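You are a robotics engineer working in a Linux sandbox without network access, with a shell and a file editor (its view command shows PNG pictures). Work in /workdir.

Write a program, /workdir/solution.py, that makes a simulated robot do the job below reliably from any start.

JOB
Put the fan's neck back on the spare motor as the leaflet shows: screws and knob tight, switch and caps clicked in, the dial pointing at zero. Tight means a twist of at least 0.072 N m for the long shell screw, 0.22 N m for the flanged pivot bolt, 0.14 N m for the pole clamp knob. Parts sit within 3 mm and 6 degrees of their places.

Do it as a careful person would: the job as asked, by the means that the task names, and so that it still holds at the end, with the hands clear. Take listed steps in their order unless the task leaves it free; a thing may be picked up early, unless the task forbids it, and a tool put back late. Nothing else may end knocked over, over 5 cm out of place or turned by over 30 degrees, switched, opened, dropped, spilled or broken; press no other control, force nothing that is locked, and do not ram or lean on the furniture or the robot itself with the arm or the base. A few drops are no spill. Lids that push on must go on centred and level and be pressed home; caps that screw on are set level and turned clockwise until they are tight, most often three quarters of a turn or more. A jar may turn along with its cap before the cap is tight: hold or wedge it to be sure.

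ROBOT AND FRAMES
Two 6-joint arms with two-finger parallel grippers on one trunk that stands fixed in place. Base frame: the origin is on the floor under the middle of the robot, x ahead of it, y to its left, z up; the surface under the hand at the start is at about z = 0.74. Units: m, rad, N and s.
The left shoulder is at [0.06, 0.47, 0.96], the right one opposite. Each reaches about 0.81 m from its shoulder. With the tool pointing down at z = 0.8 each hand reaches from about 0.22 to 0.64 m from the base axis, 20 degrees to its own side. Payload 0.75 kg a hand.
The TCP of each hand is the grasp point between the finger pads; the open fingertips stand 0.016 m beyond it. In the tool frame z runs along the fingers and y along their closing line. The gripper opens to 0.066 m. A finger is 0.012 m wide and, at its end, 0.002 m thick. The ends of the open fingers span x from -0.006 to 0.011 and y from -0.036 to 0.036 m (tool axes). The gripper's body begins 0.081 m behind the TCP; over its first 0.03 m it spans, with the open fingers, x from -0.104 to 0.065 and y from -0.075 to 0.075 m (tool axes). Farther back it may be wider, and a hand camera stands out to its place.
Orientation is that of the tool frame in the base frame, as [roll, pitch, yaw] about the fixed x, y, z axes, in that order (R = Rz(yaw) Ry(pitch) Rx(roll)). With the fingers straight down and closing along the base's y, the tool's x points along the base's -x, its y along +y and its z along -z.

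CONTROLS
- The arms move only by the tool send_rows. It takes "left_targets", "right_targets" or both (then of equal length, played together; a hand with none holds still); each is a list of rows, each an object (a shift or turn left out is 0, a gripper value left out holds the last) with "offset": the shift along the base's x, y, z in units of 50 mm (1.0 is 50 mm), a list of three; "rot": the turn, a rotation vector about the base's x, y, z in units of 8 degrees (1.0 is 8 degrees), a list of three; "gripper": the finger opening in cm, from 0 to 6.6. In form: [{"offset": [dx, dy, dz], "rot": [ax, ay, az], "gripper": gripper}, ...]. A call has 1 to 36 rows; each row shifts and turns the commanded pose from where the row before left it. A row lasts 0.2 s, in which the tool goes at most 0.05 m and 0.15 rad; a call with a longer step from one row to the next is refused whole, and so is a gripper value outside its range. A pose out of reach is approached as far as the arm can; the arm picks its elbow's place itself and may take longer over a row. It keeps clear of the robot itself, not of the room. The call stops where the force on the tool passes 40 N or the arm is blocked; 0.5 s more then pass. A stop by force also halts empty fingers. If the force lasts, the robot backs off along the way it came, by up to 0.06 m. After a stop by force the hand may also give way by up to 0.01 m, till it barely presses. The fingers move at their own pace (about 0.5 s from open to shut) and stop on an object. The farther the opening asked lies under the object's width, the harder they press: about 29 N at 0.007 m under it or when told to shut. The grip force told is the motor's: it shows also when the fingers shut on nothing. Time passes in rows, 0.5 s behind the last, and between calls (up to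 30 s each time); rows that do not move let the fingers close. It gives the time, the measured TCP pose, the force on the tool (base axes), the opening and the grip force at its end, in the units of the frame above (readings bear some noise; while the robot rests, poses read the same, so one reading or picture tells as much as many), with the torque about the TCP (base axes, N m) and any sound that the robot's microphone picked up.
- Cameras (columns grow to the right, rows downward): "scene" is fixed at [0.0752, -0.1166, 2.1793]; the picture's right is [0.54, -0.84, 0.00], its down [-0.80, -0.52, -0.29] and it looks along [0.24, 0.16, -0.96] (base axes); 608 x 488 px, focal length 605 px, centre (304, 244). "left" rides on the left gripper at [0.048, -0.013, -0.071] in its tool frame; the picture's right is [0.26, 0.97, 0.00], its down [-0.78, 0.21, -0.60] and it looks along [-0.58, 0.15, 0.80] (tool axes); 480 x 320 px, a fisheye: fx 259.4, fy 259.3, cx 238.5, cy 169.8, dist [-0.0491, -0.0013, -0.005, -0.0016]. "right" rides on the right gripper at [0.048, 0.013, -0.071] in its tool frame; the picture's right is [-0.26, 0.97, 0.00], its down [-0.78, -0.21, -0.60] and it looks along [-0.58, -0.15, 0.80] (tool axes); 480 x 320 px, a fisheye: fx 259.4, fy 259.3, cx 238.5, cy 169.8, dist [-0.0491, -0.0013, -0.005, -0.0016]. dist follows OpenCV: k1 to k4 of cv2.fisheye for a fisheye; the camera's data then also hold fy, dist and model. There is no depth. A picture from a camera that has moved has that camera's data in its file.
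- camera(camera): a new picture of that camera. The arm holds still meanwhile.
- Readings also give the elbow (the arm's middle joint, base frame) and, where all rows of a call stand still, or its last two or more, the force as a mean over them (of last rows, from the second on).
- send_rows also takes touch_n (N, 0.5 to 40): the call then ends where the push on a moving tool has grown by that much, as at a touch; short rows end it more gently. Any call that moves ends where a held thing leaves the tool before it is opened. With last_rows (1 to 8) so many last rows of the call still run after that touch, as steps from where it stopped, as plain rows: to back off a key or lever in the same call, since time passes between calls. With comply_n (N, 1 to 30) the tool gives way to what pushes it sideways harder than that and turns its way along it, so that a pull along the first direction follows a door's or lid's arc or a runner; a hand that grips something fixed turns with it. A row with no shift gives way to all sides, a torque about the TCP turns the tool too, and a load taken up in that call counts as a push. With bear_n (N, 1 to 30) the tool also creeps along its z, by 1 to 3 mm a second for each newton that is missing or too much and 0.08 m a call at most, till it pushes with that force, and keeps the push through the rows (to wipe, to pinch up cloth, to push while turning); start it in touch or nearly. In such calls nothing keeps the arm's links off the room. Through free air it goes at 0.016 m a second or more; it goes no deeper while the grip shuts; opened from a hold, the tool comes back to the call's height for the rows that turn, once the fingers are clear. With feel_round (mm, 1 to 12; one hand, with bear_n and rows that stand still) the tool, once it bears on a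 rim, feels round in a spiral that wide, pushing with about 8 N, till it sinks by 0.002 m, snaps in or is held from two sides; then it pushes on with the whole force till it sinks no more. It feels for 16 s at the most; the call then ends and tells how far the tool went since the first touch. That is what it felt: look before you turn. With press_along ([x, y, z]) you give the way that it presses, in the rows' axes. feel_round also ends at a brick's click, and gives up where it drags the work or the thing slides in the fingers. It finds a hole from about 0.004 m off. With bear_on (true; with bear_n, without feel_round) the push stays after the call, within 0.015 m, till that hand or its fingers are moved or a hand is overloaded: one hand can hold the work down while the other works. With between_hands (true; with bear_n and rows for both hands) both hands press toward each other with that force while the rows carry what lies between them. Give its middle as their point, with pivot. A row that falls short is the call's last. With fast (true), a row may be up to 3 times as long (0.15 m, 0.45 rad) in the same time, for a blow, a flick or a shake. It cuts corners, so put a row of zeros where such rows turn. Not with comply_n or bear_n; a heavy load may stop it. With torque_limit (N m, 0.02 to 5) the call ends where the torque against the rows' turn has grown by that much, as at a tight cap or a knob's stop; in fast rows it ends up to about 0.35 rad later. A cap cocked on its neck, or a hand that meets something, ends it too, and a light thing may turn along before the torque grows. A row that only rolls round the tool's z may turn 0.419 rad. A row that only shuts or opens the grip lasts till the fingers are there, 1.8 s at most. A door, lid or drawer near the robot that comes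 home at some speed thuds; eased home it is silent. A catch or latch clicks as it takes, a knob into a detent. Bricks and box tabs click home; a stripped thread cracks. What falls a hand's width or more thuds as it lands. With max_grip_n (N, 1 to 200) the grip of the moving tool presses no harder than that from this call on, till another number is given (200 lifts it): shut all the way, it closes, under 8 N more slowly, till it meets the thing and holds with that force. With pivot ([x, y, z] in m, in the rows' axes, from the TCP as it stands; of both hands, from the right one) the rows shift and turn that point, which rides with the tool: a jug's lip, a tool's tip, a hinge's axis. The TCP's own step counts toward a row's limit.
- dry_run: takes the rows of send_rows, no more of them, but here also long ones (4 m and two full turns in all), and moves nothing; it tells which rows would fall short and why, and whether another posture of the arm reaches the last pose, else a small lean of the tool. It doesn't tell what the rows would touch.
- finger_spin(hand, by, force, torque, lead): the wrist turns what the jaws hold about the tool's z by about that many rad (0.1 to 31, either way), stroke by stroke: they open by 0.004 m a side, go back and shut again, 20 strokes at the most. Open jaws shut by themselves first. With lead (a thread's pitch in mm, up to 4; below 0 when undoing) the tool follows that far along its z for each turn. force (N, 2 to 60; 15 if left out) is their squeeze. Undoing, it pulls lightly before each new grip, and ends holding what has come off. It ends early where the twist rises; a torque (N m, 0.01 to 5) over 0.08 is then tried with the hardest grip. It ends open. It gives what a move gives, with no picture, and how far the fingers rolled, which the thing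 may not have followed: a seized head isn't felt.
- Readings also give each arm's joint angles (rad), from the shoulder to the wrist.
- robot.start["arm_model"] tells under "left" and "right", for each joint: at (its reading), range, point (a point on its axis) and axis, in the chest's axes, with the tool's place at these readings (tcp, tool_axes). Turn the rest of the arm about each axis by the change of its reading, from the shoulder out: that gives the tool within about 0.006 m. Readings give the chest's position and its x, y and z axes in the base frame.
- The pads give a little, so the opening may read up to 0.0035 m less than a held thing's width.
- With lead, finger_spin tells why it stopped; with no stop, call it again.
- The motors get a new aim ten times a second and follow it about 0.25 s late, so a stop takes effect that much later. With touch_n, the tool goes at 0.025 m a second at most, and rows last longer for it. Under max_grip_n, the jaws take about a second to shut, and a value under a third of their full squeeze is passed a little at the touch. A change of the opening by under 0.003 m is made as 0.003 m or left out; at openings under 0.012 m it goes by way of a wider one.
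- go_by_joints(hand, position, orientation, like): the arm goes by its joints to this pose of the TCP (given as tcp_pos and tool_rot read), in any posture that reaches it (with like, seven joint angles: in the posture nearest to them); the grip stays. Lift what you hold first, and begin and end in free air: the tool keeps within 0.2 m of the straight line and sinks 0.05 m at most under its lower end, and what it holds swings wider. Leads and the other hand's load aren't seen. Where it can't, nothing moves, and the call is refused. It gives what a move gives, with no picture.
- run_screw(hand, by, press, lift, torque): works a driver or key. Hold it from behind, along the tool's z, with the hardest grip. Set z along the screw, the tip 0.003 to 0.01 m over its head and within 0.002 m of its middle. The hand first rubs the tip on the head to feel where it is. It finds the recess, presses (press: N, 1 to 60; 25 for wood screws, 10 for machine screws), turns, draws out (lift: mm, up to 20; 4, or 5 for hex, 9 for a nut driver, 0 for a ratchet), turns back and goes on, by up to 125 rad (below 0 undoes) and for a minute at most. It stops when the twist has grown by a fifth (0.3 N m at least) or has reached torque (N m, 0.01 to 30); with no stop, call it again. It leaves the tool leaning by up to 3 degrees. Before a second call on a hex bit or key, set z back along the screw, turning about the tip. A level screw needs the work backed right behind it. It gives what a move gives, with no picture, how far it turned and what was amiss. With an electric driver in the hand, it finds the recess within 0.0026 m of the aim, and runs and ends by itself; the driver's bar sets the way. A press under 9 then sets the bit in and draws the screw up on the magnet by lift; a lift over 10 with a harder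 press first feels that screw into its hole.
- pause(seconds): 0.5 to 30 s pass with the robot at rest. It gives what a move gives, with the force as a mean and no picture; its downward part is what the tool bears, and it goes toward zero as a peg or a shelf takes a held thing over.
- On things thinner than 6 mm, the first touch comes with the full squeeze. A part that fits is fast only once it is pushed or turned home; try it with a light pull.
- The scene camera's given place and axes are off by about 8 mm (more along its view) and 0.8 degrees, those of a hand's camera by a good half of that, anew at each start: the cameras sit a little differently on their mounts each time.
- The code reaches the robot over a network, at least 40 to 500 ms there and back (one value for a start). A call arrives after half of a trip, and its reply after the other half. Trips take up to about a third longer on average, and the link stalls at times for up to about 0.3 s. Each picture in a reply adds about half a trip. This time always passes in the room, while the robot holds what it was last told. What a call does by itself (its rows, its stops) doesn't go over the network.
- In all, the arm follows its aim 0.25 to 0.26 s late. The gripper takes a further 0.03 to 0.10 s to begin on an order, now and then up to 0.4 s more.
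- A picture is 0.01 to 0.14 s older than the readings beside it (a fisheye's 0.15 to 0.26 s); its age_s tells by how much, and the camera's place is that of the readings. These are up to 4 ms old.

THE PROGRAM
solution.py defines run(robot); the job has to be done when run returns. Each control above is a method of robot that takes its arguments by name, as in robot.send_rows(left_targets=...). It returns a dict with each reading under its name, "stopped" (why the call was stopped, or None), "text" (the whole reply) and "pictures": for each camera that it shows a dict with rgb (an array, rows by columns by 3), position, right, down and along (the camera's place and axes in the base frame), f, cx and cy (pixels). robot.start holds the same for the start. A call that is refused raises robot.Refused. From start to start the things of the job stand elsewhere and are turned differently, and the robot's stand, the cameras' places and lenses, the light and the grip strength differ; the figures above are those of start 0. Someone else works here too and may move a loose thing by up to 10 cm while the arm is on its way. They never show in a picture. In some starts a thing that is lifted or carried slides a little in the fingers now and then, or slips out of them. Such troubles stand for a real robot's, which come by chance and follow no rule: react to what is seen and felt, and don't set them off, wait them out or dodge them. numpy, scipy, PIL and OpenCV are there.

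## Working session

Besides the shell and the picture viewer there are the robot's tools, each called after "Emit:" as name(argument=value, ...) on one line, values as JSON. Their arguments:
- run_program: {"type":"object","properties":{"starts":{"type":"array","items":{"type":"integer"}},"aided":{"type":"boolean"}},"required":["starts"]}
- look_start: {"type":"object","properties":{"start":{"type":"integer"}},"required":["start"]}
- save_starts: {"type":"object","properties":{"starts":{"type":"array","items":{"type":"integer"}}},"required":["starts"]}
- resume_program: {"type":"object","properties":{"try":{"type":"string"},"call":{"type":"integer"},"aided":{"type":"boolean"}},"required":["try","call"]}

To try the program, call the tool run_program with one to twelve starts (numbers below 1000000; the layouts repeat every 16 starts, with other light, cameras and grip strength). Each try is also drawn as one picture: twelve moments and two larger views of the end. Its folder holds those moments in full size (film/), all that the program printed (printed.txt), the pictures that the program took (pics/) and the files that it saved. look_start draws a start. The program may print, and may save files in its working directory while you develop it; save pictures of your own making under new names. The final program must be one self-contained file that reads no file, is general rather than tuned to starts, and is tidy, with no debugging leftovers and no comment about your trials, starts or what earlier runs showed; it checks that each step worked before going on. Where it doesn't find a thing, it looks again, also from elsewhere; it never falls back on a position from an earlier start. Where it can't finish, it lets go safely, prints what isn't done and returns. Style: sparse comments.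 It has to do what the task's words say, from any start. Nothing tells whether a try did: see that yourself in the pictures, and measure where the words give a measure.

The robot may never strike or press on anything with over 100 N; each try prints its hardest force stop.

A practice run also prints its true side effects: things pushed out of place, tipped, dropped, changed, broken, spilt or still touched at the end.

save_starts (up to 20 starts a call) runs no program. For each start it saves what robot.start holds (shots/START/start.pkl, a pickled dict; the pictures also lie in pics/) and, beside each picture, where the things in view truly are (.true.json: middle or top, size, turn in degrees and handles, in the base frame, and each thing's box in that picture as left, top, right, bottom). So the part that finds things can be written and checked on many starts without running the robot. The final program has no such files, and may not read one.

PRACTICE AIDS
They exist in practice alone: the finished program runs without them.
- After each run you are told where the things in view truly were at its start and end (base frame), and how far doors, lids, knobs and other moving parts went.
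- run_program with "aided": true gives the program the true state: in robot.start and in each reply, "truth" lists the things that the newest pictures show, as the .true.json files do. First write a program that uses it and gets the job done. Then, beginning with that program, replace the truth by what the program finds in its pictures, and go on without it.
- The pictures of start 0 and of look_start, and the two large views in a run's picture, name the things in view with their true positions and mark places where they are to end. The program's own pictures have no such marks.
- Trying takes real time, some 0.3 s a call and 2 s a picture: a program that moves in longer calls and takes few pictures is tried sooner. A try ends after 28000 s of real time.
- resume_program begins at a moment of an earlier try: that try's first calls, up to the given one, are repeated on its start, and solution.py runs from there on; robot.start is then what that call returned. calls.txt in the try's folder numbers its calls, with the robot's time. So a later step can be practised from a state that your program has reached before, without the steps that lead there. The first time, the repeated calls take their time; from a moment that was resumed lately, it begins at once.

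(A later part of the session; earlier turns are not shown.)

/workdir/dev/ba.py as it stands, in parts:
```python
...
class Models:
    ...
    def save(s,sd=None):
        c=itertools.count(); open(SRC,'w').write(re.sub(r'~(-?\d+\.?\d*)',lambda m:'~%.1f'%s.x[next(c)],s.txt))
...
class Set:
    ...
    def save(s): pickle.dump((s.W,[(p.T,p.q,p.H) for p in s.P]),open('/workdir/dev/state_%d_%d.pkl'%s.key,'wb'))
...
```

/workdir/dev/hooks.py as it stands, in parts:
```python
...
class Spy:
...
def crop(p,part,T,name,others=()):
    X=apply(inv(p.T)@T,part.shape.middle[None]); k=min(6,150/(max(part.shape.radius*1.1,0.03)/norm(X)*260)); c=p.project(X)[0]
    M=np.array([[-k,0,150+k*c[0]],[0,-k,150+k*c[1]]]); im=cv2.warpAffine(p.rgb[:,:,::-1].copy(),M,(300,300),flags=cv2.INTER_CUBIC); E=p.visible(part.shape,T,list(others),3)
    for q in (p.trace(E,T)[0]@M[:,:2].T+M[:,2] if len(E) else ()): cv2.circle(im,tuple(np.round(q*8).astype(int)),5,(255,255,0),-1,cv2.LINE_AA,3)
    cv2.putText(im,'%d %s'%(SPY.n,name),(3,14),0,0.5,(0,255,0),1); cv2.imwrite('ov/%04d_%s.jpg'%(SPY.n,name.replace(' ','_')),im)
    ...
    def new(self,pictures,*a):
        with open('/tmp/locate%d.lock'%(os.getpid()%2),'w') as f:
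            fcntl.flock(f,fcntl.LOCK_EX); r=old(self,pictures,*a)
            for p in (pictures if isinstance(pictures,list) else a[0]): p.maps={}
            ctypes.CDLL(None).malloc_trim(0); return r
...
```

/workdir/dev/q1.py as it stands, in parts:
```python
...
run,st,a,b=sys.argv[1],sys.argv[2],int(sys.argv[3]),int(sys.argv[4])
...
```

```bash
cd /workdir; ls runs/052_start527/ov | awk -F_ '$1>=855 && $1<=1000' | head -50; W=170 dev/L 052_start527 "TROUBLE the pivot bolt isn't in its hole" | head -70; cat dev/q1.py
```

```text
0857_grasp_pivot_bolt.jpg
0860_grasp_pivot_bolt.jpg
0871_grasp_pivot_bolt.jpg
0889_refine_pivot_bolt.jpg
0933_refine_pivot_bolt.jpg
0940_refine_pivot_bolt.jpg
940 1240s TROUBLE the pivot bolt isn't in its hole
953 1266s peak 0.4,0.3,0.7 0.58
953 1266s peak 0.5,0.2,0.7 0.58
953 1266s rummaged 0.30
962 1289s peak 0.5,0.2,0.8 0.60
962 1289s peak 0.4,0.2,0.8 0.55
962 1289s rummaged 0.14
974 1334s peak 0.4,0.2,0.8 0.56
974 1334s peak 0.4,0.2,0.8 0.55
974 1334s rummaged 0.05
995 1388s peak 0.4,-0.1,0.7 0.65
995 1388s peak 0.7,0.3,0.7 0.62
995 1388s rummaged 0.67
1011 1432s peak 0.4,-0.1,0.7 0.74
1011 1432s peak 0.7,0.3,0.7 0.70
1011 1432s rummaged 0.60
1027 1482s peak 0.4,-0.1,0.7 0.76
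1027 1482s peak 0.7,0.3,0.7 0.74
1027 1482s rummaged 0.48
1073 1572s peak 0.4,0.2,0.8 0.53
1073 1572s peak 0.4,0.2,0.8 0.51
1073 1572s rummaged -0.00
1094 1628s peak 0.4,0.2,0.8 0.53
1094 1628s peak 0.4,0.2,0.8 0.52
1094 1628s rummaged -0.34
1115 1690s peak 0.6,0.3,0.7 0.63
1115 1690s peak 0.4,0.2,0.8 0.54
1115 1690s rummaged 0.33
1115 1690s route pivot bolt 1.98 left via tilt 10 slope -8 w 21 open 28
1120 1726s refine pivot bolt n 141 score 0.21 moved -0.1,0.5,-0.0 0.0,0.0,0.1 
1123 1730s gripped 1.2,-1.5,3.1 rot -0.3,-0.3,0.0 F -9.4,2.1,3.9 w 0.0 z 26.7
1123 1730s TROUBLE the pivot bolt isn't in the fingers
1136 1757s peak 0.7,0.3,0.7 0.63
1136 1757s peak 0.7,0.3,0.7 0.60
1136 1757s rummaged 0.63
1146 1781s peak 0.7,0.3,0.7 0.71
1146 1781s peak 0.7,0.4,0.7 0.57
1146 1781s rummaged 0.17
1156 1808s peak 0.7,0.3,0.7 0.68
1156 1808s peak 0.7,0.4,0.8 0.54
1156 1808s rummaged 0.16
1177 1853s peak 0.7,0.3,0.7 0.61
1177 1853s peak 0.7,0.3,0.7 0.53
1177 1853s rummaged 0.17
1191 1892s peak 0.7,0.3,0.7 0.67
1191 1892s peak 0.7,0.3,0.7 0.65
1191 1892s rummaged 0.45
1205 1936s peak 0.7,0.3,0.7 0.69
1205 1936s peak 0.7,0.3,0.7 0.66
1205 1936s rummaged 0.38
1251 2032s peak 0.7,0.3,0.7 0.57
1251 2032s peak 0.7,0.3,0.7 0.52
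1251 2032s rummaged 0.32
1272 2098s peak 0.7,0.3,0.7 0.66
1272 2098s peak 0.7,0.3,0.7 0.57
1272 2098s rummaged 0.27
1294 2164s peak 0.7,0.3,0.7 0.69
1294 2164s peak 0.7,0.3,0.7 0.64
1294 2164s rummaged 0.18
1294 2164s TROUBLE the pivot bolt can't be found
1307 2202s peak 0.7,0.3,0.7 0.61
1307 2202s peak 0.7,0.3,0.7 0.51
1307 2202s rummaged 0.24
1316 2223s peak 0.7,0.3,0.7 0.67
1316 2223s peak 0.7,0.3,0.7 0.59
1316 2223s rummaged 0.18
1325 2247s peak 0.7,0.3,0.7 0.74
1325 2247s peak 0.7,0.4,0.8 0.54
1325 2247s rummaged 0.30
1345 2297s peak 0.7,0.3,0.7 0.61
from lib import *
run,st,a,b=sys.argv[1],sys.argv[2],int(sys.argv[3]),int(sys.argv[4])
job,P=world(run,st); L=calls(run)
for n,name,k,r in L:
    if a<=n<=b and 'clock' in r:
        side=k.get('hand') or ('left' if 'left_targets' in k else 'right'); arm=job.arms[side=='right']; arm.read(r)
        sp=[job.clearance(arm,arm.q[None],arm.width,th,enough=40*MM)[0]*1e3 for th in ([(job.driver.shape,job.driver.T)],[(job.bench.shape,job.bench.T)],[(job.trunk.shape,job.trunk.T)])]
        print(n,name[:4],side,len(k.get(side+'_targets',[])),'pad',apply(arm.tool,PAD)*1e3,'z',arm.tool[:3,2],'q',arm.q,'w %.1f'%(arm.width*1e3),'F',arm.force.round(),'spare drv/bench/trunk',np.round(sp),r['stopped'] or '')
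```

```bash
cd /workdir; cat src/d_arm.py
```

```text
# ---------------------------------------------------------------- an arm

DOWN = turn(EY, 180)
PAD = np.array([3.0, 0, 13.0]) * MM
TIP = np.array([0, 0, 15.4]) * MM
WIDEST = 66 * MM
REACH = 0.6
# A joint hangs by SAG, trails its aim by PLAY in the way it last moved, and gives by 1 / STIFFNESS under a torque.
SAG = np.array([0, 20.0, 8.0, 0, 1.0, 0]) * 1e-3
PLAY = np.array([2.5, 15.0, 6.0, 3.0, 3.5, 3.0]) * 1e-3
LEEWAY = np.array([0.05, 0.003, 0.05, 0.05, 0.05, 0.05])
TICK = 1.6e-3
STIFFNESS = np.array([200.0, 430, 430, 100, 100, 50])
ROLL_STIFFNESS = 9.3
# Doubt about the arm's base, its joints' zeros and the camera's mount.
DOUBT = np.r_[np.array([20, 20, 7]) * MM, np.array([0.4, 0.4, 2, 0.6, 0.6, 0.6, 2.5, 2.5, 2.5]) * DEG, [3.5 * MM] * 3, [0.45 * DEG] * 3]
FINGERS = {side: finger_shape(side) for side in (1, -1)}
FAT_FINGERS = {side: finger_shape(side, 0.9) for side in (1, -1)}


class Trouble(Exception):
    """A step went otherwise than planned."""


def spun(axis, angles):
    """Rotations about one coordinate axis, as a stack of poses."""
    i, j = (axis + 1) % 3, (axis + 2) % 3
    T = np.zeros(np.shape(angles) + (4, 4)) + np.eye(4)
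    T[..., i, i] = T[..., j, j] = np.cos(angles)
    T[..., j, i] = np.sin(angles)
    T[..., i, j] = -T[..., j, i]
    return T


def small_log(T):
    w = [T[..., 2, 1] - T[..., 1, 2], T[..., 0, 2] - T[..., 2, 0], T[..., 1, 0] - T[..., 0, 1]]
    return np.concatenate([T[..., :3, 3], np.stack(w, -1) / 2], -1)


def lifted(T, height):
    return pose(EZ * height) @ T


def between(A, B, share):
    return pose(A[:3, 3] + share * (B[:3, 3] - A[:3, 3]), rot(share * rotvec(B[:3, :3] @ A[:3, :3].T)) @ A[:3, :3])


class Arm:
    """Kinematics, calibration and motion. Poses are true ones; joint values are as the motors read them."""

    def __init__(self, robot, side):
        self.robot, self.side = robot, side
        model, chest = robot.start["arm_model"][side], np.array(robot.start["chest position"])
        self.shoulder, elbow, wrist = np.array(model["point"])[[1, 3, 5]] + chest
        tool = pose(model["tcp"] + chest, np.array(model["tool_axes"]).T)
        self.links = norm(elbow - self.shoulder), norm(wrist - elbow), norm(tool[:3, 3] - wrist)
        self.forget()
        real = [0, 1, 3, 4, 5, 6]
        q = self.nominal_joints(tool)
        self.signs = np.sign((self.jacobian(q)[3:].T * np.array(model["axis"])[real]).sum(1))
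        self.zeros = q - self.signs * np.array(model["at"])[real]
        self.limits = np.sort(self.zeros + self.signs * np.array(model["range"])[real].T, 0) + [[1], [-1]] * LEEWAY
        self.read(robot.start)
        self.lens = Picture(robot.start["pictures"][side])
        self.mount = inv(self.nominal(self.q)) @ self.lens.T
        self.aim, self.way, self.lag = self.q, np.zeros(6), -SAG
        self.held, self.grasp, self.span, self.clicked, self.snags = None, None, 0.0, False, []

    # kinematics

    def chain(self, q):
        """Frames at the elbow, the wrist and the tool."""
        upper, fore, hand = (pose(EX * length) for length in self.links)
        elbow = pose(self.shoulder) @ spun(2, q[..., 0]) @ spun(1, q[..., 1]) @ upper
        wrist = elbow @ spun(1, q[..., 2]) @ fore
        return elbow, wrist, wrist @ spun(0, q[..., 3]) @ spun(1, q[..., 4]) @ spun(0, q[..., 5]) @ (hand @ spun(1, np.pi / 2))

    def nominal(self, q):
        return self.chain(q)[2]

    def nominal_joints(self, T):
        upper, fore, hand = self.links
        v = T[..., :3, 3] - hand * T[..., :3, 2] - self.shoulder
        waist = np.arctan2(v[..., 1], v[..., 0])
        elbow = np.arccos(np.clip(((v * v).sum(-1) - upper ** 2 - fore ** 2) / (2 * upper * fore), -1, 1))
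        shoulder = -np.arctan2(v[..., 2], np.hypot(v[..., 0], v[..., 1])) - np.arctan2(fore * np.sin(elbow), upper + fore * np.cos(elbow))
        M = spun(1, -shoulder - elbow) @ spun(2, -waist) @ T @ spun(1, -np.pi / 2)
        wrist = np.arctan2(M[..., 1, 0], -M[..., 2, 0]), np.arccos(np.clip(M[..., 0, 0], -1, 1)), np.arctan2(M[..., 0, 1], M[..., 0, 2])
        return np.stack([waist, shoulder, elbow, *wrist], -1)

    def base(self, errors):
        return pose(self.shoulder) @ exp(errors[:6]) @ pose(-self.shoulder)

    def true(self, q, errors=None):
        errors = self.errors if errors is None else errors
        return self.base(errors) @ self.nominal(q + errors[6:12])

    def joints(self, T):
        return self.nominal_joints(inv(self.base(self.errors)) @ T) - self.errors[6:12]

    def stretch(self, q):
        upper, fore, _ = self.links
        return np.sqrt(upper ** 2 + fore ** 2 + 2 * upper * fore * np.cos(q[..., 2]))

    def unsteadiness(self, q):
        """The nearer the arm is to being straight, the more its elbow jitters."""
        return 8 * np.exp((self.stretch(q) - REACH) / (30 * MM))

    def allows(self, q):
        within = ((q > self.limits[0]) & (q < self.limits[1])).all(-1)
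        return within & (self.stretch(q) < REACH) & (self.stretch(q) > 0.17) & (q[..., 4] > 0.2) & (np.abs(q[..., [0, 3]]) < 1.9).all(-1)

    def jacobian(self, q, point=(0, 0, 0)):
        """How a point of the tool moves and turns with each joint, in the room's axes."""
        T = self.true(q + np.vstack([np.zeros(6), np.eye(6) * 1e-6])) @ pose(point)
        return adjoint(pose(R=T[0, :3, :3])) @ small_log(inv(T[0]) @ T[1:]).T / 1e-6

    @property
    def tool(self):
        return self.true(self.q)

    @property
    def load(self):
        """Points of the held part in the tool's frame."""
        return np.zeros((0, 3)) if self.held is None else apply(self.grasp, self.held.points)

    # calibration

    def forget(self):
        self.errors, self.doubt, self.sightings = np.zeros(18), np.diag(DOUBT ** 2), []

    def eye(self, q, errors=None):
        """The camera's pose in the room, or without joint values in the tool's frame."""
        errors = self.errors if errors is None else errors
        mount = self.mount @ exp(errors[12:])
        return mount if q is None else self.true(q, errors) @ mount

    def eye_jacobian(self, q):
        back = np.linalg.inv(self.eye(q))
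        return np.stack([small_log(back @ self.eye(q, self.errors + e)) for e in np.eye(18) * 1e-6], -1) / 1e-6

    def compare(self, picture, shape, T, others, carried=False, **search):
        """Fits a shape whose pose T is known, in the room or on the tool, within the doubt about the camera."""
        A, J = adjoint(inv(T) @ picture.T), self.eye_jacobian(None if carried else picture.q)
        return Fit(shape, T, A @ (2 * J @ self.doubt @ J.T + spread(0.4, 0.12)) @ A.T, [picture], others, **search)

    def learn(self, picture, T, fit, carried=False):
        """Takes a good fit as a measurement of where the camera truly is."""
        if fit.count < 60 or fit.score < 0.27:
            return False
        q, A = None if carried else picture.q, adjoint(inv(fit.T) @ picture.T)
        information = 0.3 * A.T @ fit.information @ A
        information = np.linalg.solve(np.eye(6) + information @ spread(0.15, 0.05), information)
        self.sightings.append((q, self.eye(q) @ inv(picture.T) @ T @ inv(fit.T) @ picture.T, information))
        self.calibrate()
        self.place(picture)
        return True

    def recentre(self):
        """Shifts and turns all sightings so that the arm's base stands at its own place; returns that change."""
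        change = inv(self.base(self.errors * np.isin(range(18), (0, 1, 5))))
        self.sightings = [(q, T if q is None else change @ T, information) for q, T, information in self.sightings]
        self.calibrate()
        return change

    def calibrate(self):
        groups = [[s for s in self.sightings if (s[0] is None) == carried] for carried in (False, True)]
        for _ in range(3):
            H, b = np.diag(DOUBT ** -2), -self.errors / DOUBT ** 2
            for group in filter(None, groups):
                q, seen, information = zip(*group)
                q = None if q[0] is None else np.array(q)
                miss = small_log(np.linalg.inv(self.eye(q)) @ np.array(seen))
                J = np.broadcast_to(self.eye_jacobian(q), (len(miss), 6, 18))
                chi = np.einsum("ni,nij,nj->n", miss, information, miss)
                weighted = J.transpose(0, 2, 1) @ (np.array(information) / np.sqrt(1 + chi / 8)[:, None, None])
                H, b = H + (weighted @ J).sum(0), b + (weighted @ miss[..., None]).sum(0)[:, 0]
            self.doubt = np.linalg.inv(H)
            self.errors = self.errors + self.doubt @ b

    def place(self, picture):
        picture.T = self.eye(picture.q)
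        back = inv(self.eye(None))
        picture.blockers[:2] = [(FAT_FINGERS[s], back @ pose(EY * s * picture.width / 2)) for s in (1, -1)]

    def picture(self):
        picture = Picture(self.robot.camera(camera=self.side)["pictures"][self.side])
        picture.q, picture.width, picture.arm = self.q, self.width, self
        self.place(picture)
        return picture

    def sight_fingers(self, picture):
        solids = [Hull(s.corners / MM + [0, side * picture.width / MM / 2, 0], i == 0)
                  for side in (1, -1) for i, s in enumerate(FINGERS[side].solids)]
        picture.blockers = []
        fit = self.compare(picture, Shape(solids), self.true(picture.q), [], carried=True, **WIDE_SEARCH)
        self.learn(picture, self.true(picture.q), fit, carried=True)
        self.place(picture)

    # motion

    def read(self, reply):
        self.q = self.zeros + self.signs * np.delete(reply[self.side + "_joint angles"], 2)
        self.width = reply[self.side + "_width"]
        self.force, self.torque = np.array(reply[self.side + "_contact_force"]), np.array(reply[self.side + "_ft_torque"])

    def aim_for(self, q, way=0):
        """The aim under which the joints come to rest at q, having moved a given way; the shoulder's load grows with reach."""
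        load = np.ones(6)
        load[1] = (self.links[0] * np.cos(q[1]) + self.links[1] * np.cos(q[1] + q[2])) / 0.48
        return q + (self.lag + PLAY * way) * load

    def jump(self, q, mend=True):
        """Goes by the joints, after which the aim is known exactly, whereas rows let it drift."""
        T = self.nominal(q)
        angles = np.arctan2(T[2, 1], T[2, 2]), -np.arcsin(T[2, 0]), np.arctan2(T[1, 0], T[0, 0])
        like = np.insert((q - self.zeros) * self.signs, 2, 0)
        self.moved(q, self.robot.go_by_joints(hand=self.side, position=T[:3, 3].tolist(), orientation=np.array(angles).tolist(),
                                              like=like.tolist()), mend)

    def moved(self, aim, reply, mend=True):
        self.read(reply)
        self.aim = aim
        self.clicked |= any(line.startswith("heard") and ("snap" in line or "click" in line) for line in reply["text"].splitlines())
        if reply["stopped"]:
            self.aim, self.way = self.q, np.zeros(6)
            self.snags.append(self.tool[:3, 3])
            if mend:
                with contextlib.suppress(self.robot.Refused):
                    self.jump(self.aim_for(self.q), mend=False)
            raise Trouble(f"the {self.side} arm was stopped")

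    def play(self, aims, opening=None, fast=False):
        """Sends joint aims as rows."""
        steps = []
        for a, b in zip([self.aim, *aims], aims):
            way = log(inv(self.nominal(a)) @ self.nominal(b))
            steps += list(np.linspace(a, b, 2 + int(max(norm(way[:3]) / 0.048, norm(way[3:]) / (0.42 if fast else 0.145))))[1:])
        for first in range(0, len(steps), 36):
            part = np.array(steps[first:first + 36])
            T = self.nominal(np.vstack([self.aim, part]))
            rows = [{"offset": ((B[:3, 3] - A[:3, 3]) / 0.05).round(9).tolist(),
                     "rot": (rotvec(B[:3, :3] @ A[:3, :3].T) / (8 * DEG)).round(9).tolist()} for A, B in zip(T, T[1:])]
            if opening is not None:
                rows[0]["gripper"] = float(np.clip(opening * 100, 0, 6.6))
            self.moved(part[-1], self.robot.send_rows(**{self.side + "_targets": rows}, fast=fast))

    def follow(self, path, opening=None, rest=0, free=True):
        """Moves the joints along a path. In free air, what they fall short by is made up for in later moves."""
        aims, start = [], self.q
        for before, q in zip([start, *path], path):
            self.way = np.clip(self.way + (q - before) / 0.0005, -1, 1)
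            aims.append(self.aim_for(q, self.way))
        self.play(aims + aims[-1:] * rest, opening)
        if free:
            short = (path[-1] - self.q) * (np.abs(self.q - start) > 0.006)
            self.lag = np.clip(self.lag + 0.2 * short, -SAG - PLAY, -SAG + PLAY)

    def nudge(self, step, relax=False, ticks=1):
        """A small step of some joints; one that sticks gets a further tick each time. Relaxed, the others don't creep."""
        way = np.sign(step)
        change = way * np.maximum(way * (self.aim_for(self.q + step, 0.85 * way) - self.aim), ticks * TICK)
        if relax:
            change = np.where(way, change, self.aim_for(self.q) - self.aim)
        self.way = np.where(way, way, self.way * (not relax))
        try:
            self.jump(self.aim + change)
        except self.robot.Refused:
            note("refused")
            self.play([self.aim + change])

    def grip(self, opening):
        self.play([self.aim], opening)

    def roll(self, by, point=TIP):
        """Rolls the hand clockwise about the line from the wrist through a point of the tool."""
        axis = unit(point + EZ * self.links[2])
        q = self.joints(self.tool @ np.array([about(point, axis * a) for a in np.linspace(0, by, 2 + int(abs(by) / 0.34))]))
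        self.play(list(self.aim + np.unwrap(q, axis=0)[1:] - q[0]), fast=True)

    def twist(self):
        """The torque with which the hand rolls clockwise, from how far it trails its aim."""
        return (self.aim[5] - self.q[5]) * ROLL_STIFFNESS

    def paced(self, a, b):
        """A straight way in joint space, cut into rows."""
        shares = np.linspace(0, 1, 41)
        T = self.nominal(a + shares[:, None] * (b - a))
        steps = small_log(np.linalg.inv(T[:-1]) @ T[1:])
        time = np.r_[0, np.cumsum(np.maximum(np.linalg.norm(steps[:, :3], axis=1) / 0.032, np.linalg.norm(steps[:, 3:], axis=1) / 0.1))]
        return list(a + np.interp(np.linspace(0, time[-1], int(time[-1]) + 2)[1:], time, shares)[:, None] * (b - a))

    def glide(self, T, pace=6 * MM, **how):
        """Moves the tool in a straight line."""
        start = self.tool
        way = log(inv(start) @ T)
        n = 1 + int(max(norm(way[:3]) / pace, norm(way[3:]) / 0.08))
        path = self.joints(np.array([between(start, T, (i + 1) / n) for i in range(n)]))
        if (self.stretch(path) > REACH + 4 * MM).any() or np.abs(np.diff([self.q, *path], axis=0)).max() > 1:
            raise Trouble("that lies out of reach")
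        self.follow(list(path), **how)

    def settle(self, T, point=PAD, within=0.45 * MM, height=None, tries=9):
        """Sets the wrist so that the shoulder alone, in going down, takes a point of the tool to its place in T.

        With a tolerance for the height, the elbow takes it there instead, which it does in finer steps.
        """
        joints = [1 if height is None else 2, 3, 4, 5]
        for left in range(tries, -1, -1):
            miss = apply(T, point) - apply(self.tool, point)
            twist = rotvec(T[:3, :3] @ self.tool[:3, :3].T)[2]
            J = self.jacobian(self.q, point)[[0, 1, 2, 5]]
            if height is not None and (abs(miss[2]) < height or left < tries / 2):
                miss[2] = 0
            step, A = np.zeros(6), J[:, joints]
            step[joints] = np.linalg.solve(A.T @ A + 0.01 ** 2 * np.eye(4), A.T @ np.r_[miss, twist])
            off = np.abs(step) * np.r_[0, 0, 0, np.linalg.norm(J[:2, 3:5], axis=0), 0.045] / within
            off[2] = 0 if height is None else abs(miss[2]) / height
            if off.max() < 1 or not left:
                return
            if left < tries - 1 and angle(self.tool[:3, 2], T[:3, 2]) > 5:
                raise Trouble("something is in the hand's way")
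            step *= off >= 1
            if 0 < abs(step[3]) < 0.005:
                step[0], step[3] = step[3] * (J[:2, 3] @ J[:2, 0]) / (J[:2, 0] @ J[:2, 0]), 0
            self.nudge(step, relax=True)

    def trim(self, T, point=PAD, within=1 * MM):
        """Brings all joints to their values for T, till a point of the tool is in its place."""
        for _ in range(6):
            step = self.joints(T) - self.q
            if norm(apply(T, point) - apply(self.tool, point)) < within or np.abs(step).max() < 1.5 * TICK:
                return
            self.nudge(step * (np.abs(step) > 1.5 * TICK), relax=True)

    def draw_out(self, height, step):
        """Lifts a thing out of a narrow hole, each joint aiming only a little ahead, so that it doesn't wedge."""
        T = self.tool
        for _ in range(40):
            risen = max(self.height(T), 0)
            if risen > height:
                return
            way = self.joints(lifted(T, 1.2 * risen + step)) - self.q
            self.nudge(way * (np.abs(way) > TICK), relax=True)
            note("sink", self, T, PAD)
            if self.force[2] < -16:
                self.nudge(np.zeros(6), relax=True)
                self.rise(3 * MM)
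        raise Trouble("it sticks in its hole")

    def rise(self, height, point=PAD):
        """Lifts the tool by the shoulder alone."""
        T = lifted(self.tool, height)
        for _ in range(6):
            if self.height(T, point) < -0.25 * height:
                self.nudge(np.eye(6)[1] * self.height(T, point) / -self.jacobian(self.q, point)[2, 1], ticks=2)

    def height(self, T, point=PAD):
        return (apply(self.tool, point) - apply(T, point))[2]

    def bears(self):
        return self.force[2] > 8

    def dip(self, T, point=PAD, ticks=1):
        """Lowers the tool by the shoulder till it bears or is down at T; tells how far above T it is then."""
        for _ in range(14):
            left = self.height(T, point)
            if left < 0.6 * MM or self.bears():
                break
            self.nudge(np.eye(6)[1] * min(left, 3 * MM) / -self.jacobian(self.q, point)[2, 1], ticks=ticks)
            note("sink", self, T, point)
        return self.height(T, point)
```

```bash
cd /workdir/dev; export OMP_NUM_THREADS=1 OPENBLAS_NUM_THREADS=1; python - <<'E'
from PIL import Image
import glob
fs=['0860_grasp_pivot_bolt','0871_grasp_pivot_bolt','0889_refine_pivot_bolt','0933_refine_pivot_bolt','0940_refine_pivot_bolt']
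ims=[Image.open('../runs/052_start527/ov/%s.jpg'%f) for f in fs]
print([i.size for i in ims])
W=max(i.size[0] for i in ims); 
out=Image.new('RGB',(1500,1100))
x=y=0;h=0
for i in ims:
    if x+i.size[0]>1500: x=0;y+=h;h=0
    out.paste(i,(x,y)); x+=i.size[0]; h=max(h,i.size[1])
out.crop((0,0,1500,y+h)).save('/tmp/a.png')
E
ls ../runs/052_start527/; python q1.py 052_start527 turn_bolt 858 940 | cut -c1-190 | awk '{print}' | head -90
```

```text
[(300, 300), (300, 300), (300, 300), (300, 300), (300, 300)]
calls.pkl
calls.txt
film
film.png
log.txt
ov
pics
printed.txt
solution.py
state_bolt.pkl
state_capacitor.pkl
state_drive_screw1.pkl
state_drive_screw2.pkl
state_end.pkl
state_lower.pkl
state_ring.pkl
state_screw1.pkl
state_screw2.pkl
state_sleeve.pkl
state_switch.pkl
state_terminal.pkl
state_turn_bolt.pkl
state_turn_screw1.pkl
state_turn_screw2.pkl
state_upper.pkl
state_washer.pkl
858 send left 27 pad [463.87 176.89 862.4 ] z [ 0.61 -0.   -0.79] q [-0.82 -1.    1.66  0.91  0.65 -1.56] w 19.2 F [-0. -0.  3.] spare drv/bench/trunk [40. 21. 40.] 
859 go_b left 0 pad [463.47 176.58 861.22] z [ 0.61 -0.   -0.79] q [-0.82 -1.    1.66  0.91  0.65 -1.55] w 19.2 F [-4.  3.  3.] spare drv/bench/trunk [40. 20. 40.] 
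861 send left 4 pad [464.11 174.52 850.66] z [ 0.63  0.03 -0.78] q [-0.83 -0.96  1.65  0.98  0.67 -1.62] w 19.2 F [-7.  8.  2.] spare drv/bench/trunk [40. 19. 40.] 
862 go_b left 0 pad [463.47 175.89 849.48] z [ 0.62  0.03 -0.78] q [-0.83 -0.96  1.65  0.97  0.67 -1.61] w 19.2 F [ 2. -3. -3.] spare drv/bench/trunk [40. 20. 40.] 
863 go_b left 0 pad [464.19 175.28 850.01] z [ 0.63  0.03 -0.78] q [-0.83 -0.96  1.65  0.98  0.67 -1.61] w 19.2 F [ 3. -3. -0.] spare drv/bench/trunk [40. 19. 40.] 
864 go_b left 0 pad [463.71 175.67 847.48] z [ 0.62  0.03 -0.78] q [-0.83 -0.95  1.65  0.98  0.67 -1.62] w 19.2 F [-4.  4.  3.] spare drv/bench/trunk [40. 20. 40.] 
865 go_b left 0 pad [463.58 174.79 846.47] z [ 0.62  0.03 -0.78] q [-0.83 -0.95  1.65  0.98  0.67 -1.61] w 19.2 F [-2.  1.  5.] spare drv/bench/trunk [40. 20. 40.] 
866 go_b left 0 pad [463.74 174.11 845.7 ] z [ 0.62  0.03 -0.78] q [-0.83 -0.95  1.65  0.98  0.66 -1.61] w 19.2 F [-1.  0.  6.] spare drv/bench/trunk [40. 19. 40.] 
867 go_b left 0 pad [463.74 174.12 845.7 ] z [ 0.62  0.03 -0.78] q [-0.83 -0.95  1.65  0.98  0.66 -1.61] w 19.2 F [-4.  5.  6.] spare drv/bench/trunk [40. 19. 40.] 
868 go_b left 0 pad [464.04 173.58 846.18] z [ 0.62  0.03 -0.78] q [-0.83 -0.95  1.65  0.98  0.66 -1.61] w 19.2 F [-5.  5.  7.] spare drv/bench/trunk [40. 19. 40.] 
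869 go_b left 0 pad [464.65 173.67 846.22] z [ 0.62  0.03 -0.78] q [-0.83 -0.95  1.65  0.98  0.66 -1.62] w 19.2 F [-2. -0. 10.] spare drv/bench/trunk [40. 19. 40.] 
870 send left 2 pad [463.09 175.03 853.93] z [ 0.62  0.03 -0.79] q [-0.83 -0.97  1.65  0.95  0.68 -1.58] w 19.2 F [ 2. -1. -9.] spare drv/bench/trunk [40. 20. 40.] 
872 send left 2 pad [462.95 174.98 849.73] z [ 0.65  0.04 -0.76] q [-0.85 -0.95  1.67  1.04  0.68 -1.69] w 19.2 F [ 2. -1.  4.] spare drv/bench/trunk [40. 20. 40.] 
873 go_b left 0 pad [462.84 173.74 850.11] z [ 0.65  0.03 -0.76] q [-0.85 -0.95  1.67  1.05  0.68 -1.68] w 19.2 F [-1.  1. -2.] spare drv/bench/trunk [40. 20. 40.] 
874 go_b left 0 pad [463.36 174.73 850.6 ] z [ 0.65  0.04 -0.76] q [-0.85 -0.95  1.67  1.05  0.68 -1.69] w 19.2 F [-1.  2. -1.] spare drv/bench/trunk [40. 20. 40.] 
875 go_b left 0 pad [463.85 174.69 851.01] z [ 0.65  0.04 -0.75] q [-0.85 -0.95  1.67  1.06  0.68 -1.69] w 19.2 F [ 2. -4. -2.] spare drv/bench/trunk [40. 19. 40.] 
876 go_b left 0 pad [464.21 174.68 850.01] z [ 0.66  0.04 -0.75] q [-0.85 -0.95  1.67  1.07  0.68 -1.69] w 19.2 F [-3.  4.  3.] spare drv/bench/trunk [40. 19. 40.] 
877 go_b left 0 pad [464.   174.57 848.1 ] z [ 0.65  0.04 -0.76] q [-0.85 -0.95  1.67  1.07  0.68 -1.69] w 19.2 F [-3.  2.  4.] spare drv/bench/trunk [40. 19. 40.] 
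878 go_b left 0 pad [463.82 174.66 847.53] z [ 0.65  0.04 -0.76] q [-0.85 -0.95  1.67  1.07  0.68 -1.69] w 19.2 F [-2.  2.  4.] spare drv/bench/trunk [40. 19. 40.] 
879 go_b left 0 pad [463.4  175.8  844.65] z [ 0.65  0.05 -0.76] q [-0.85 -0.94  1.67  1.07  0.68 -1.69] w 19.2 F [-3.  5.  3.] spare drv/bench/trunk [40. 19. 40.] 
880 go_b left 0 pad [463.83 176.25 844.61] z [ 0.65  0.05 -0.76] q [-0.85 -0.94  1.67  1.07  0.68 -1.7 ] w 19.2 F [-4.  6.  4.] spare drv/bench/trunk [40. 19. 40.] 
881 go_b left 0 pad [463.83 176.25 844.61] z [ 0.65  0.05 -0.76] q [-0.85 -0.94  1.67  1.07  0.68 -1.7 ] w 19.2 F [-1.  1.  5.] spare drv/bench/trunk [40. 19. 40.] 
882 go_b left 0 pad [462.74 175.81 841.34] z [ 0.65  0.05 -0.76] q [-0.85 -0.93  1.67  1.07  0.68 -1.69] w 19.2 F [-3.  7.  4.] spare drv/bench/trunk [40. 16. 40.] 
883 send left 2 pad [462.89 176.06 837.63] z [ 0.65  0.05 -0.76] q [-0.85 -0.92  1.67  1.08  0.68 -1.71] w 19.2 F [-1.  1.  6.] spare drv/bench/trunk [40. 12. 40.] 
884 go_b left 0 pad [463.   176.38 835.91] z [ 0.65  0.05 -0.76] q [-0.85 -0.92  1.67  1.08  0.68 -1.72] w 19.2 F [ 1. -2.  4.] spare drv/bench/trunk [40. 10. 40.] 
885 go_b left 0 pad [463.18 176.   835.62] z [ 0.65  0.05 -0.76] q [-0.85 -0.92  1.67  1.09  0.68 -1.72] w 19.2 F [ 1. -2.  6.] spare drv/bench/trunk [40. 10. 40.] 
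886 send left 1 pad [463.58 176.6  834.59] z [ 0.65  0.05 -0.76] q [-0.85 -0.92  1.67  1.09  0.68 -1.71] w 33.3 F [ 2. -3.  5.] spare drv/bench/trunk [40. 11. 40.] 
887 send left 4 pad [462.02 175.52 860.64] z [ 0.65  0.05 -0.76] q [-0.85 -0.97  1.65  1.01  0.71 -1.62] w 33.3 F [ 1. -1. -8.] spare drv/bench/trunk [40. 21. 40.] 
888 send left 1 pad [462.02 175.52 860.64] z [ 0.65  0.05 -0.76] q [-0.85 -0.97  1.65  1.01  0.71 -1.63] w 65.9 F [ 2. -2. -7.] spare drv/bench/trunk [40. 21. 40.] 
890 send left 1 pad [462.85 175.28 862.02] z [ 0.65  0.05 -0.76] q [-0.85 -0.97  1.65  1.    0.72 -1.62] w 18.1 F [ 2. -2. -8.] spare drv/bench/trunk [40. 21. 40.] 
891 send left 24 pad [464.12 173.04 845.32] z [-0.    0.01 -1.  ] q [-0.63 -0.76  1.14  0.03  1.23 -2.74] w 18.1 F [-11.   8.   1.] spare drv/bench/trunk [40. 10. 40.] 
892 go_b left 0 pad [465.56 173.23 844.65] z [-0.    0.01 -1.  ] q [-0.63 -0.75  1.14  0.03  1.23 -2.74] w 18.1 F [-10.   6.   0.] spare drv/bench/trunk [40.  8. 40.] 
894 send left 4 pad [466.9  172.23 836.02] z [ 0.01 -0.01 -1.  ] q [-0.63 -0.75  1.15  0.03  1.2  -2.74] w 18.1 F [ 1. -0. 10.] spare drv/bench/trunk [40.  5. 40.] 
895 send left 1 pad [466.22 171.   835.39] z [ 0.01 -0.01 -1.  ] q [-0.63 -0.75  1.16  0.03  1.19 -2.74] w 0.0 F [ 1. -1.  8.] spare drv/bench/trunk [40. 11. 40.] 
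896 send left 1 pad [468.34 174.3  834.92] z [ 0.01 -0.01 -1.  ] q [-0.63 -0.75  1.16  0.03  1.19 -2.74] w 18.1 F [-4.  3.  5.] spare drv/bench/trunk [40.  3. 40.] 
897 go_b left 0 pad [467.84 173.9  836.98] z [ 0.01 -0.01 -1.  ] q [-0.63 -0.75  1.16  0.03  1.18 -2.74] w 18.1 F [ 14. -10.  -4.] spare drv/bench/trunk [40.  4. 40.] 
898 go_b left 0 pad [467.67 174.02 836.97] z [ 0.01 -0.01 -1.  ] q [-0.63 -0.75  1.16  0.03  1.18 -2.74] w 18.1 F [ 7. -4. -6.] spare drv/bench/trunk [40.  4. 40.] 
899 go_b left 0 pad [466.93 174.56 838.45] z [ 0.01 -0.01 -1.  ] q [-0.63 -0.76  1.16  0.03  1.19 -2.74] w 18.1 F [ 5. -2. -7.] spare drv/bench/trunk [40.  5. 40.] 
900 send left 2 pad [468.93 173.09 835.91] z [ 0.01 -0.01 -1.  ] q [-0.63 -0.75  1.16  0.03  1.18 -2.73] w 17.8 F [-6.  5.  6.] spare drv/bench/trunk [40.  3. 40.] 
901 go_b left 0 pad [468.89 171.7  836.53] z [ 0.01 -0.01 -1.  ] q [-0.63 -0.75  1.15  0.02  1.18 -2.74] w 18.1 F [ 4. -2. -1.] spare drv/bench/trunk [40.  3. 40.] 
902 go_b left 0 pad [468.24 172.65 835.95] z [ 0.01 -0.01 -1.  ] q [-0.63 -0.75  1.16  0.03  1.19 -2.74] w 18.1 F [ 6. -6. -1.] spare drv/bench/trunk [40.  3. 40.] 
903 go_b left 0 pad [468.35 172.58 836.45] z [ 0.01 -0.01 -1.  ] q [-0.63 -0.75  1.16  0.03  1.19 -2.74] w 18.1 F [ 6. -3. -0.] spare drv/bench/trunk [40.  3. 40.] 
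904 go_b left 0 pad [468.36 172.59 836.45] z [ 0.01 -0.01 -1.  ] q [-0.63 -0.75  1.16  0.03  1.19 -2.74] w 18.1 F [ 7. -4.  0.] spare drv/bench/trunk [40.  3. 40.] 
905 go_b left 0 pad [467.57 171.48 836.47] z [ 0.01 -0.02 -1.  ] q [-0.63 -0.75  1.16  0.02  1.19 -2.74] w 18.1 F [ 4. -4. -1.] spare drv/bench/trunk [40.  4. 40.] 
906 go_b left 0 pad [467.94 171.99 836.48] z [ 0.01 -0.02 -1.  ] q [-0.63 -0.75  1.16  0.02  1.19 -2.74] w 18.1 F [-13.  14.  22.] spare drv/bench/trunk [40.  4. 40.] 
907 send left 1 pad [468.62 172.74 836.52] z [ 0.   -0.02 -1.  ] q [-0.62 -0.75  1.15  0.02  1.19 -2.74] w 0.0 F [-3.  3.  4.] spare drv/bench/trunk [40.  9. 40.] 
908 send left 1 pad [470.64 172.94 837.11] z [ 0.01 -0.02 -1.  ] q [-0.62 -0.75  1.15  0.02  1.18 -2.74] w 17.8 F [-1.  2.  5.] spare drv/bench/trunk [40.  3. 40.] 
909 go_b left 0 pad [469.44 171.39 838.61] z [ 0.01 -0.02 -1.  ] q [-0.63 -0.75  1.15  0.02  1.19 -2.74] w 18.1 F [10. -7. -6.] spare drv/bench/trunk [40.  5. 40.] 
910 go_b left 0 pad [469.93 171.05 841.16] z [ 0.02 -0.02 -1.  ] q [-0.63 -0.76  1.15  0.02  1.19 -2.74] w 18.1 F [ 15. -11.  -5.] spare drv/bench/trunk [40.  4. 40.] 
911 send left 4 pad [469.45 170.32 836.64] z [ 0.03 -0.02 -1.  ] q [-0.63 -0.75  1.16  0.03  1.17 -2.74] w 17.8 F [ 3. -2.  9.] spare drv/bench/trunk [40.  3. 40.] 
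912 go_b left 0 pad [464.64 173.06 832.15] z [ 0.01  0.   -1.  ] q [-0.63 -0.75  1.17  0.04  1.18 -2.74] w 18.1 F [-1.  1. -4.] spare drv/bench/trunk [40.  4. 40.] 
913 go_b left 0 pad [465.42 172.97 833.17] z [ 0.01  0.   -1.  ] q [-0.63 -0.75  1.17  0.04  1.18 -2.75] w 18.1 F [-4.  2.  0.] spare drv/bench/trunk [40.  5. 40.] 
914 go_b left 0 pad [466.61 171.71 833.21] z [ 0.02 -0.   -1.  ] q [-0.64 -0.75  1.17  0.04  1.17 -2.75] w 18.1 F [ 6. -4. -2.] spare drv/bench/trunk [40.  5. 40.] 
915 go_b left 0 pad [466.75 171.6  832.21] z [ 0.02 -0.   -1.  ] q [-0.64 -0.75  1.17  0.04  1.17 -2.75] w 18.1 F [-5.  3.  6.] spare drv/bench/trunk [40.  4. 40.] 
916 go_b left 0 pad [466.43 169.38 832.25] z [ 0.02 -0.01 -1.  ] q [-0.64 -0.75  1.17  0.03  1.17 -2.74] w 18.1 F [0. 0. 4.] spare drv/bench/trunk [40.  5. 40.] 
917 go_b left 0 pad [466.48 171.1  831.48] z [ 0.02 -0.   -1.  ] q [-0.64 -0.74  1.16  0.04  1.17 -2.75] w 18.1 F [-8.  4.  5.] spare drv/bench/trunk [40.  4. 40.] 
918 go_b left 0 pad [466.31 169.97 831.07] z [ 0.01 -0.   -1.  ] q [-0.64 -0.74  1.16  0.04  1.17 -2.75] w 17.8 F [ 1. -1.  8.] spare drv/bench/trunk [40.  3. 40.] 
919 send left 1 pad [466.85 166.08 830.7 ] z [ 0.02 -0.01 -1.  ] q [-0.64 -0.74  1.16  0.03  1.16 -2.75] w 0.0 F [ 4. -6.  5.] spare drv/bench/trunk [40.  8. 40.] 
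920 send left 1 pad [468.61 170.01 831.47] z [ 0.02 -0.01 -1.  ] q [-0.64 -0.74  1.16  0.04  1.17 -2.75] w 18.1 F [ 3. -3.  8.] spare drv/bench/trunk [40.  3. 40.] 
921 go_b left 0 pad [466.65 170.9  832.5 ] z [ 0.02 -0.   -1.  ] q [-0.64 -0.75  1.16  0.04  1.17 -2.75] w 18.1 F [ 13. -11.  -4.] spare drv/bench/trunk [40.  5. 40.] 
922 go_b left 0 pad [466.14 171.28 832.48] z [ 0.02 -0.   -1.  ] q [-0.64 -0.75  1.16  0.04  1.18 -2.75] w 18.1 F [ 5. -4. -7.] spare drv/bench/trunk [40.  5. 40.] 
923 go_b left 0 pad [466.31 171.17 834.99] z [ 0.02 -0.   -1.  ] q [-0.64 -0.75  1.16  0.04  1.18 -2.75] w 18.1 F [10. -8. -5.] spare drv/bench/trunk [40.  5. 40.] 
924 go_b left 0 pad [466.51 171.01 833.49] z [ 0.02 -0.   -1.  ] q [-0.64 -0.75  1.16  0.04  1.17 -2.75] w 18.1 F [-1.  1.  4.] spare drv/bench/trunk [40.  5. 40.] 
925 go_b left 0 pad [466.39 170.37 832.69] z [ 0.02 -0.01 -1.  ] q [-0.64 -0.75  1.17  0.04  1.17 -2.75] w 18.1 F [ 1. -2.  7.] spare drv/bench/trunk [40.  5. 40.] 
926 go_b left 0 pad [465.47 170.57 832.66] z [ 0.02 -0.01 -1.  ] q [-0.64 -0.75  1.17  0.04  1.17 -2.75] w 18.1 F [-6.  3.  6.] spare drv/bench/trunk [40.  5. 40.] 
927 go_b left 0 pad [465.1  170.31 831.47] z [ 0.01 -0.   -1.  ] q [-0.64 -0.74  1.16  0.04  1.18 -2.75] w 18.1 F [-10.   7.   8.] spare drv/bench/trunk [40.  4. 40.] 
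928 send left 1 pad [462.88 165.11 832.14] z [ 0.01 -0.01 -1.  ] q [-0.65 -0.74  1.16  0.03  1.18 -2.75] w 0.0 F [-6.  2.  8.] spare drv/bench/trunk [40. 10. 40.] 
929 go_b left 0 pad [462.13 165.53 831.89] z [ 0.01 -0.   -1.  ] q [-0.65 -0.74  1.16  0.04  1.18 -2.75] w 0.0 F [-5.  3. -3.] spare drv/bench/trunk [40.  9. 40.] 
930 send left 1 pad [463.08 164.81 832.42] z [ 0.02 -0.   -1.  ] q [-0.65 -0.74  1.16  0.04  1.18 -2.75] w 14.1 F [ 6. -5. -0.] spare drv/bench/trunk [40.  8. 40.] 
931 send left 5 pad [461.08 167.02 870.76] z [ 0.01 -0.   -1.  ] q [-0.65 -0.8   1.12  0.04  1.28 -2.75] w 14.1 F [ 2. -0. -8.] spare drv/bench/trunk [40. 25. 40.] 
932 send left 1 pad [460.91 165.67 874.62] z [ 0.01 -0.   -1.  ] q [-0.65 -0.8   1.11  0.03  1.29 -2.75] w 65.9 F [ 8. -7. -3.] spare drv/bench/trunk [40. 29. 40.] 
934 send left 36 pad [455.22 148.59 913.3 ] z [ 0.03  0.17 -0.98] q [-0.75 -0.7   0.82  0.18  1.59  0.61] w 65.9 F [-2.  2.  1.] spare drv/bench/trunk [40. 40. 40.] 
935 send left 11 pad [462.35 133.51 884.04] z [ 0.04  0.22 -0.98] q [-0.78 -0.6   0.74  0.21  1.59  1.48] w 65.9 F [-12.  11.   0.] spare drv/bench/trunk [40. 33. 40.] 
936 go_b left 0 pad [462.54 133.31 882.94] z [ 0.04  0.22 -0.98] q [-0.78 -0.6   0.74  0.21  1.59  1.48] w 65.9 F [-5.  5.  1.] spare drv/bench/trunk [40. 32. 40.] 
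938 send left 11 pad [463.19 207.07 870.12] z [ 0.6  0.  -0.8] q [-0.77 -1.07  1.75  0.9   0.62  1.02] w 65.9 F [-3.  2.  4.] spare drv/bench/trunk [40. 33. 40.] 
939 go_b left 0 pad [462.96 206.6  869.94] z [ 0.6  0.  -0.8] q [-0.77 -1.07  1.75  0.89  0.61  1.02] w 65.9 F [-3.  1.  4.] spare drv/bench/trunk [40. 33. 40.] 
```

View /tmp/a.png

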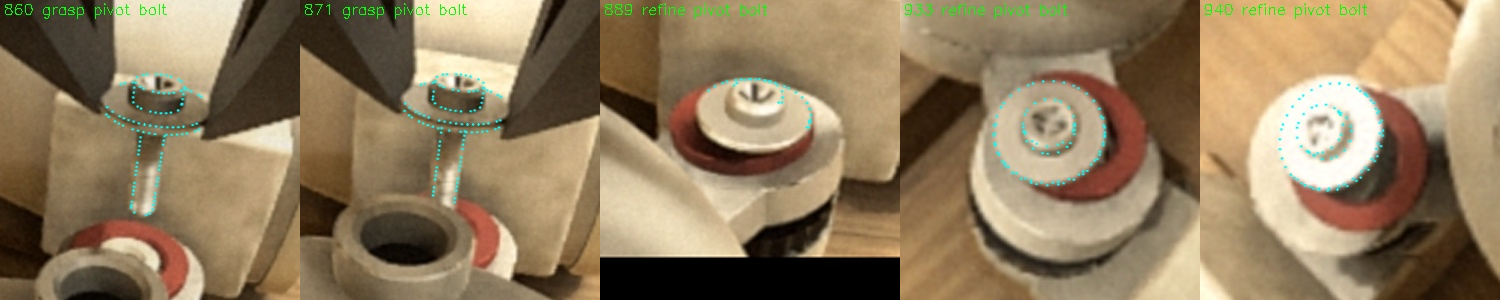

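```bash
cd /workdir; grep -n -A9 "def bolt_shape\|def washer_shape\|def bench_shape\|def ring_shape" src/b_shapes.py | cut -c1-190 | head -70; for d in runs/05[12]_start* runs/04[4-9]_start* runs/050_start*; do [ -f $d/log.txt ] && W=150 dev/L $(basename $d) "STEP bolt" "STEP drive_bolt" 2>/dev/null | grep -B2 "STEP turn_bolt" | grep refine | head -1 | sed "s|^|$(basename $d) |"; done | cut -c1-130
```

```text
149:def bolt_shape():
150-    return Shape([tube(2.3, 0, 23.8), tube(10.4, 23.8, 25.3), tube(4.7, 25.3, 29.3)])
151-
152-
153-def knob_shape():
154-    neck, under, top = 11.0, 16.2, 26.2
155-    marks = [outline([turn(EZ, 22.5 * i)[:3, 0] * (13.8, 15.9)[i % 2] + z * EZ for i in range(16)]) for z in (under, top)]
156-    return Shape([tube(2.4, 0, neck), tube(5.4, neck, under), tube(13.4, under, top, drawn=False)], marks)
157-
158-
--
164:def ring_shape():
165-    return Shape([tube(18.8, 0, 8.1, 8.9)])
166-
167-
168:def washer_shape():
169-    return Shape([tube(13.8, 0, 4.1, 8.5)])
170-
171-
172-def cap_shape():
173-    r = 17.3
174-    return Shape([Lathe([(0, 0), (r, 0), (r, 11.8), (15.5, 14.0), (0, 14.0)])])
175-
176-
177-def capacitor_shape():
051_start503 888 1393s refine pivot bolt n 148 score 0.65 moved 0.4,-0.2,5.6 0.3,0.2,0.0 
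051_start504 951 1330s refine pivot bolt n 143 score 0.69 moved 0.6,-0.4,6.4 0.5,0.3,0.0 
051_start507 888 1388s refine pivot bolt n 134 score 0.52 moved 0.1,0.0,4.5 0.4,-0.0,-0.0 
051_start508 848 1183s refine pivot bolt n 143 score 0.65 moved 0.5,-0.1,4.8 0.3,0.1,0.0 
051_start509 931 1326s refine pivot bolt n 132 score 0.39 moved -0.2,-0.1,6.0 0.4,-0.1,-0.0 
051_start510 1214 1736s refine pivot bolt n 151 score 0.62 moved 0.1,0.2,3.8 0.3,-0.1,-0.0 
051_start511 947 1426s refine pivot bolt n 86 score 0.53 moved -0.0,0.1,4.8 0.3,-0.0,-0.0 
051_start512 962 1551s refine pivot bolt n 144 score 0.73 moved 0.2,0.0,5.8 0.2,0.2,0.0 
051_start515 900 1271s refine pivot bolt n 137 score 0.53 moved 0.4,-0.1,5.4 0.5,0.0,0.0 
052_start517 1122 1961s refine pivot bolt n 122 score 0.41 moved -0.1,0.3,4.8 0.1,-0.4,-0.0 
052_start518 1006 1496s refine pivot bolt n 137 score 0.51 moved -0.1,-0.3,4.5 0.5,0.1,-0.0 
052_start519 1094 1661s refine pivot bolt n 163 score 0.67 moved 0.3,0.2,5.8 -0.1,0.1,-0.0 
052_start524 1247 1961s refine pivot bolt n 164 score 0.71 moved -0.1,0.0,3.5 0.3,-0.2,-0.0 
052_start527 889 1180s refine pivot bolt n 52 score 0.67 moved -0.2,0.9,4.2 -0.3,0.0,-0.0 
052_start529 869 1222s refine pivot bolt n 167 score 0.80 moved 1.0,0.2,5.9 0.3,0.4,0.0 
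052_start530 841 1190s refine pivot bolt n 143 score 0.44 moved -0.1,0.0,5.4 0.2,-0.8,-0.0 
052_start531 915 1270s refine pivot bolt n 158 score 0.55 moved -0.0,0.1,7.3 0.1,0.2,0.0 
052_start533 1028 1592s refine pivot bolt n 64 score 0.58 moved -0.1,0.3,5.4 0.2,-0.2,-0.0 
052_start535 1022 1378s refine pivot bolt n 154 score 0.64 moved 0.4,0.2,6.2 0.1,0.1,-0.0 
052_start547 942 1279s refine pivot bolt n 151 score 0.54 moved 0.5,0.3,6.1 -0.2,0.2,-0.0 
050_start400 1100 1707s refine pivot bolt n 136 score 0.52 moved 0.0,-0.1,4.9 0.4,-0.1,-0.0 est-true 0.0,-0.1,-1.2 tilt 0/0 yaw 90
050_start401 886 1698s refine pivot bolt n 163 score 0.74 moved 0.1,-0.1,5.0 0.3,-0.1,-0.0 est-true 0.1,-0.1,-1.0 tilt 0/0 yaw 90/
050_start402 880 1255s refine pivot bolt n 146 score 0.64 moved 0.2,0.1,4.4 0.3,-0.0,0.0 est-true 0.2,0.1,-1.6 tilt 0/0 yaw 105/-1
050_start403 981 1370s refine pivot bolt n 159 score 0.56 moved -0.1,0.2,6.6 0.0,-0.2,-0.0 est-true -0.1,0.2,0.6 tilt 0/0 yaw -119
050_start404 981 1712s refine pivot bolt n 139 score 0.47 moved -0.1,-0.1,5.9 0.4,-0.3,0.0 est-true -0.1,-0.1,-0.2 tilt 0/0 yaw -1
050_start407 1019 1421s refine pivot bolt n 149 score 0.64 moved 0.3,-0.0,6.3 -0.0,0.4,0.0 est-true 0.2,-0.0,0.2 tilt 0/0 yaw 46/-
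050_start409 888 1280s refine pivot bolt n 148 score 0.76 moved 0.2,-0.1,4.9 0.3,0.0,0.0 est-true 0.2,-0.1,-1.2 tilt 0/0 yaw 120/6
050_start410 925 1474s refine pivot bolt n 148 score 0.71 moved -0.1,-0.1,5.6 0.2,-0.3,0.0 est-true -0.1,-0.1,-0.4 tilt 0/0 yaw 90
050_start412 734 1116s refine pivot bolt n 168 score 0.72 moved 0.1,0.1,5.2 0.2,-0.0,-0.0 est-true 0.1,0.1,-0.9 tilt 0/0 yaw 90/10
050_start413 1047 1629s refine pivot bolt n 153 score 0.64 moved 0.1,0.2,5.5 -0.4,0.0,0.0 est-true 0.1,0.2,-0.5 tilt 0/0 yaw -120/
050_start414 1239 2140s refine pivot bolt n 150 score 0.67 moved 0.5,0.2,6.0 0.1,0.4,0.0 est-true 0.5,0.2,-0.1 tilt 0/0 yaw 120/11
```

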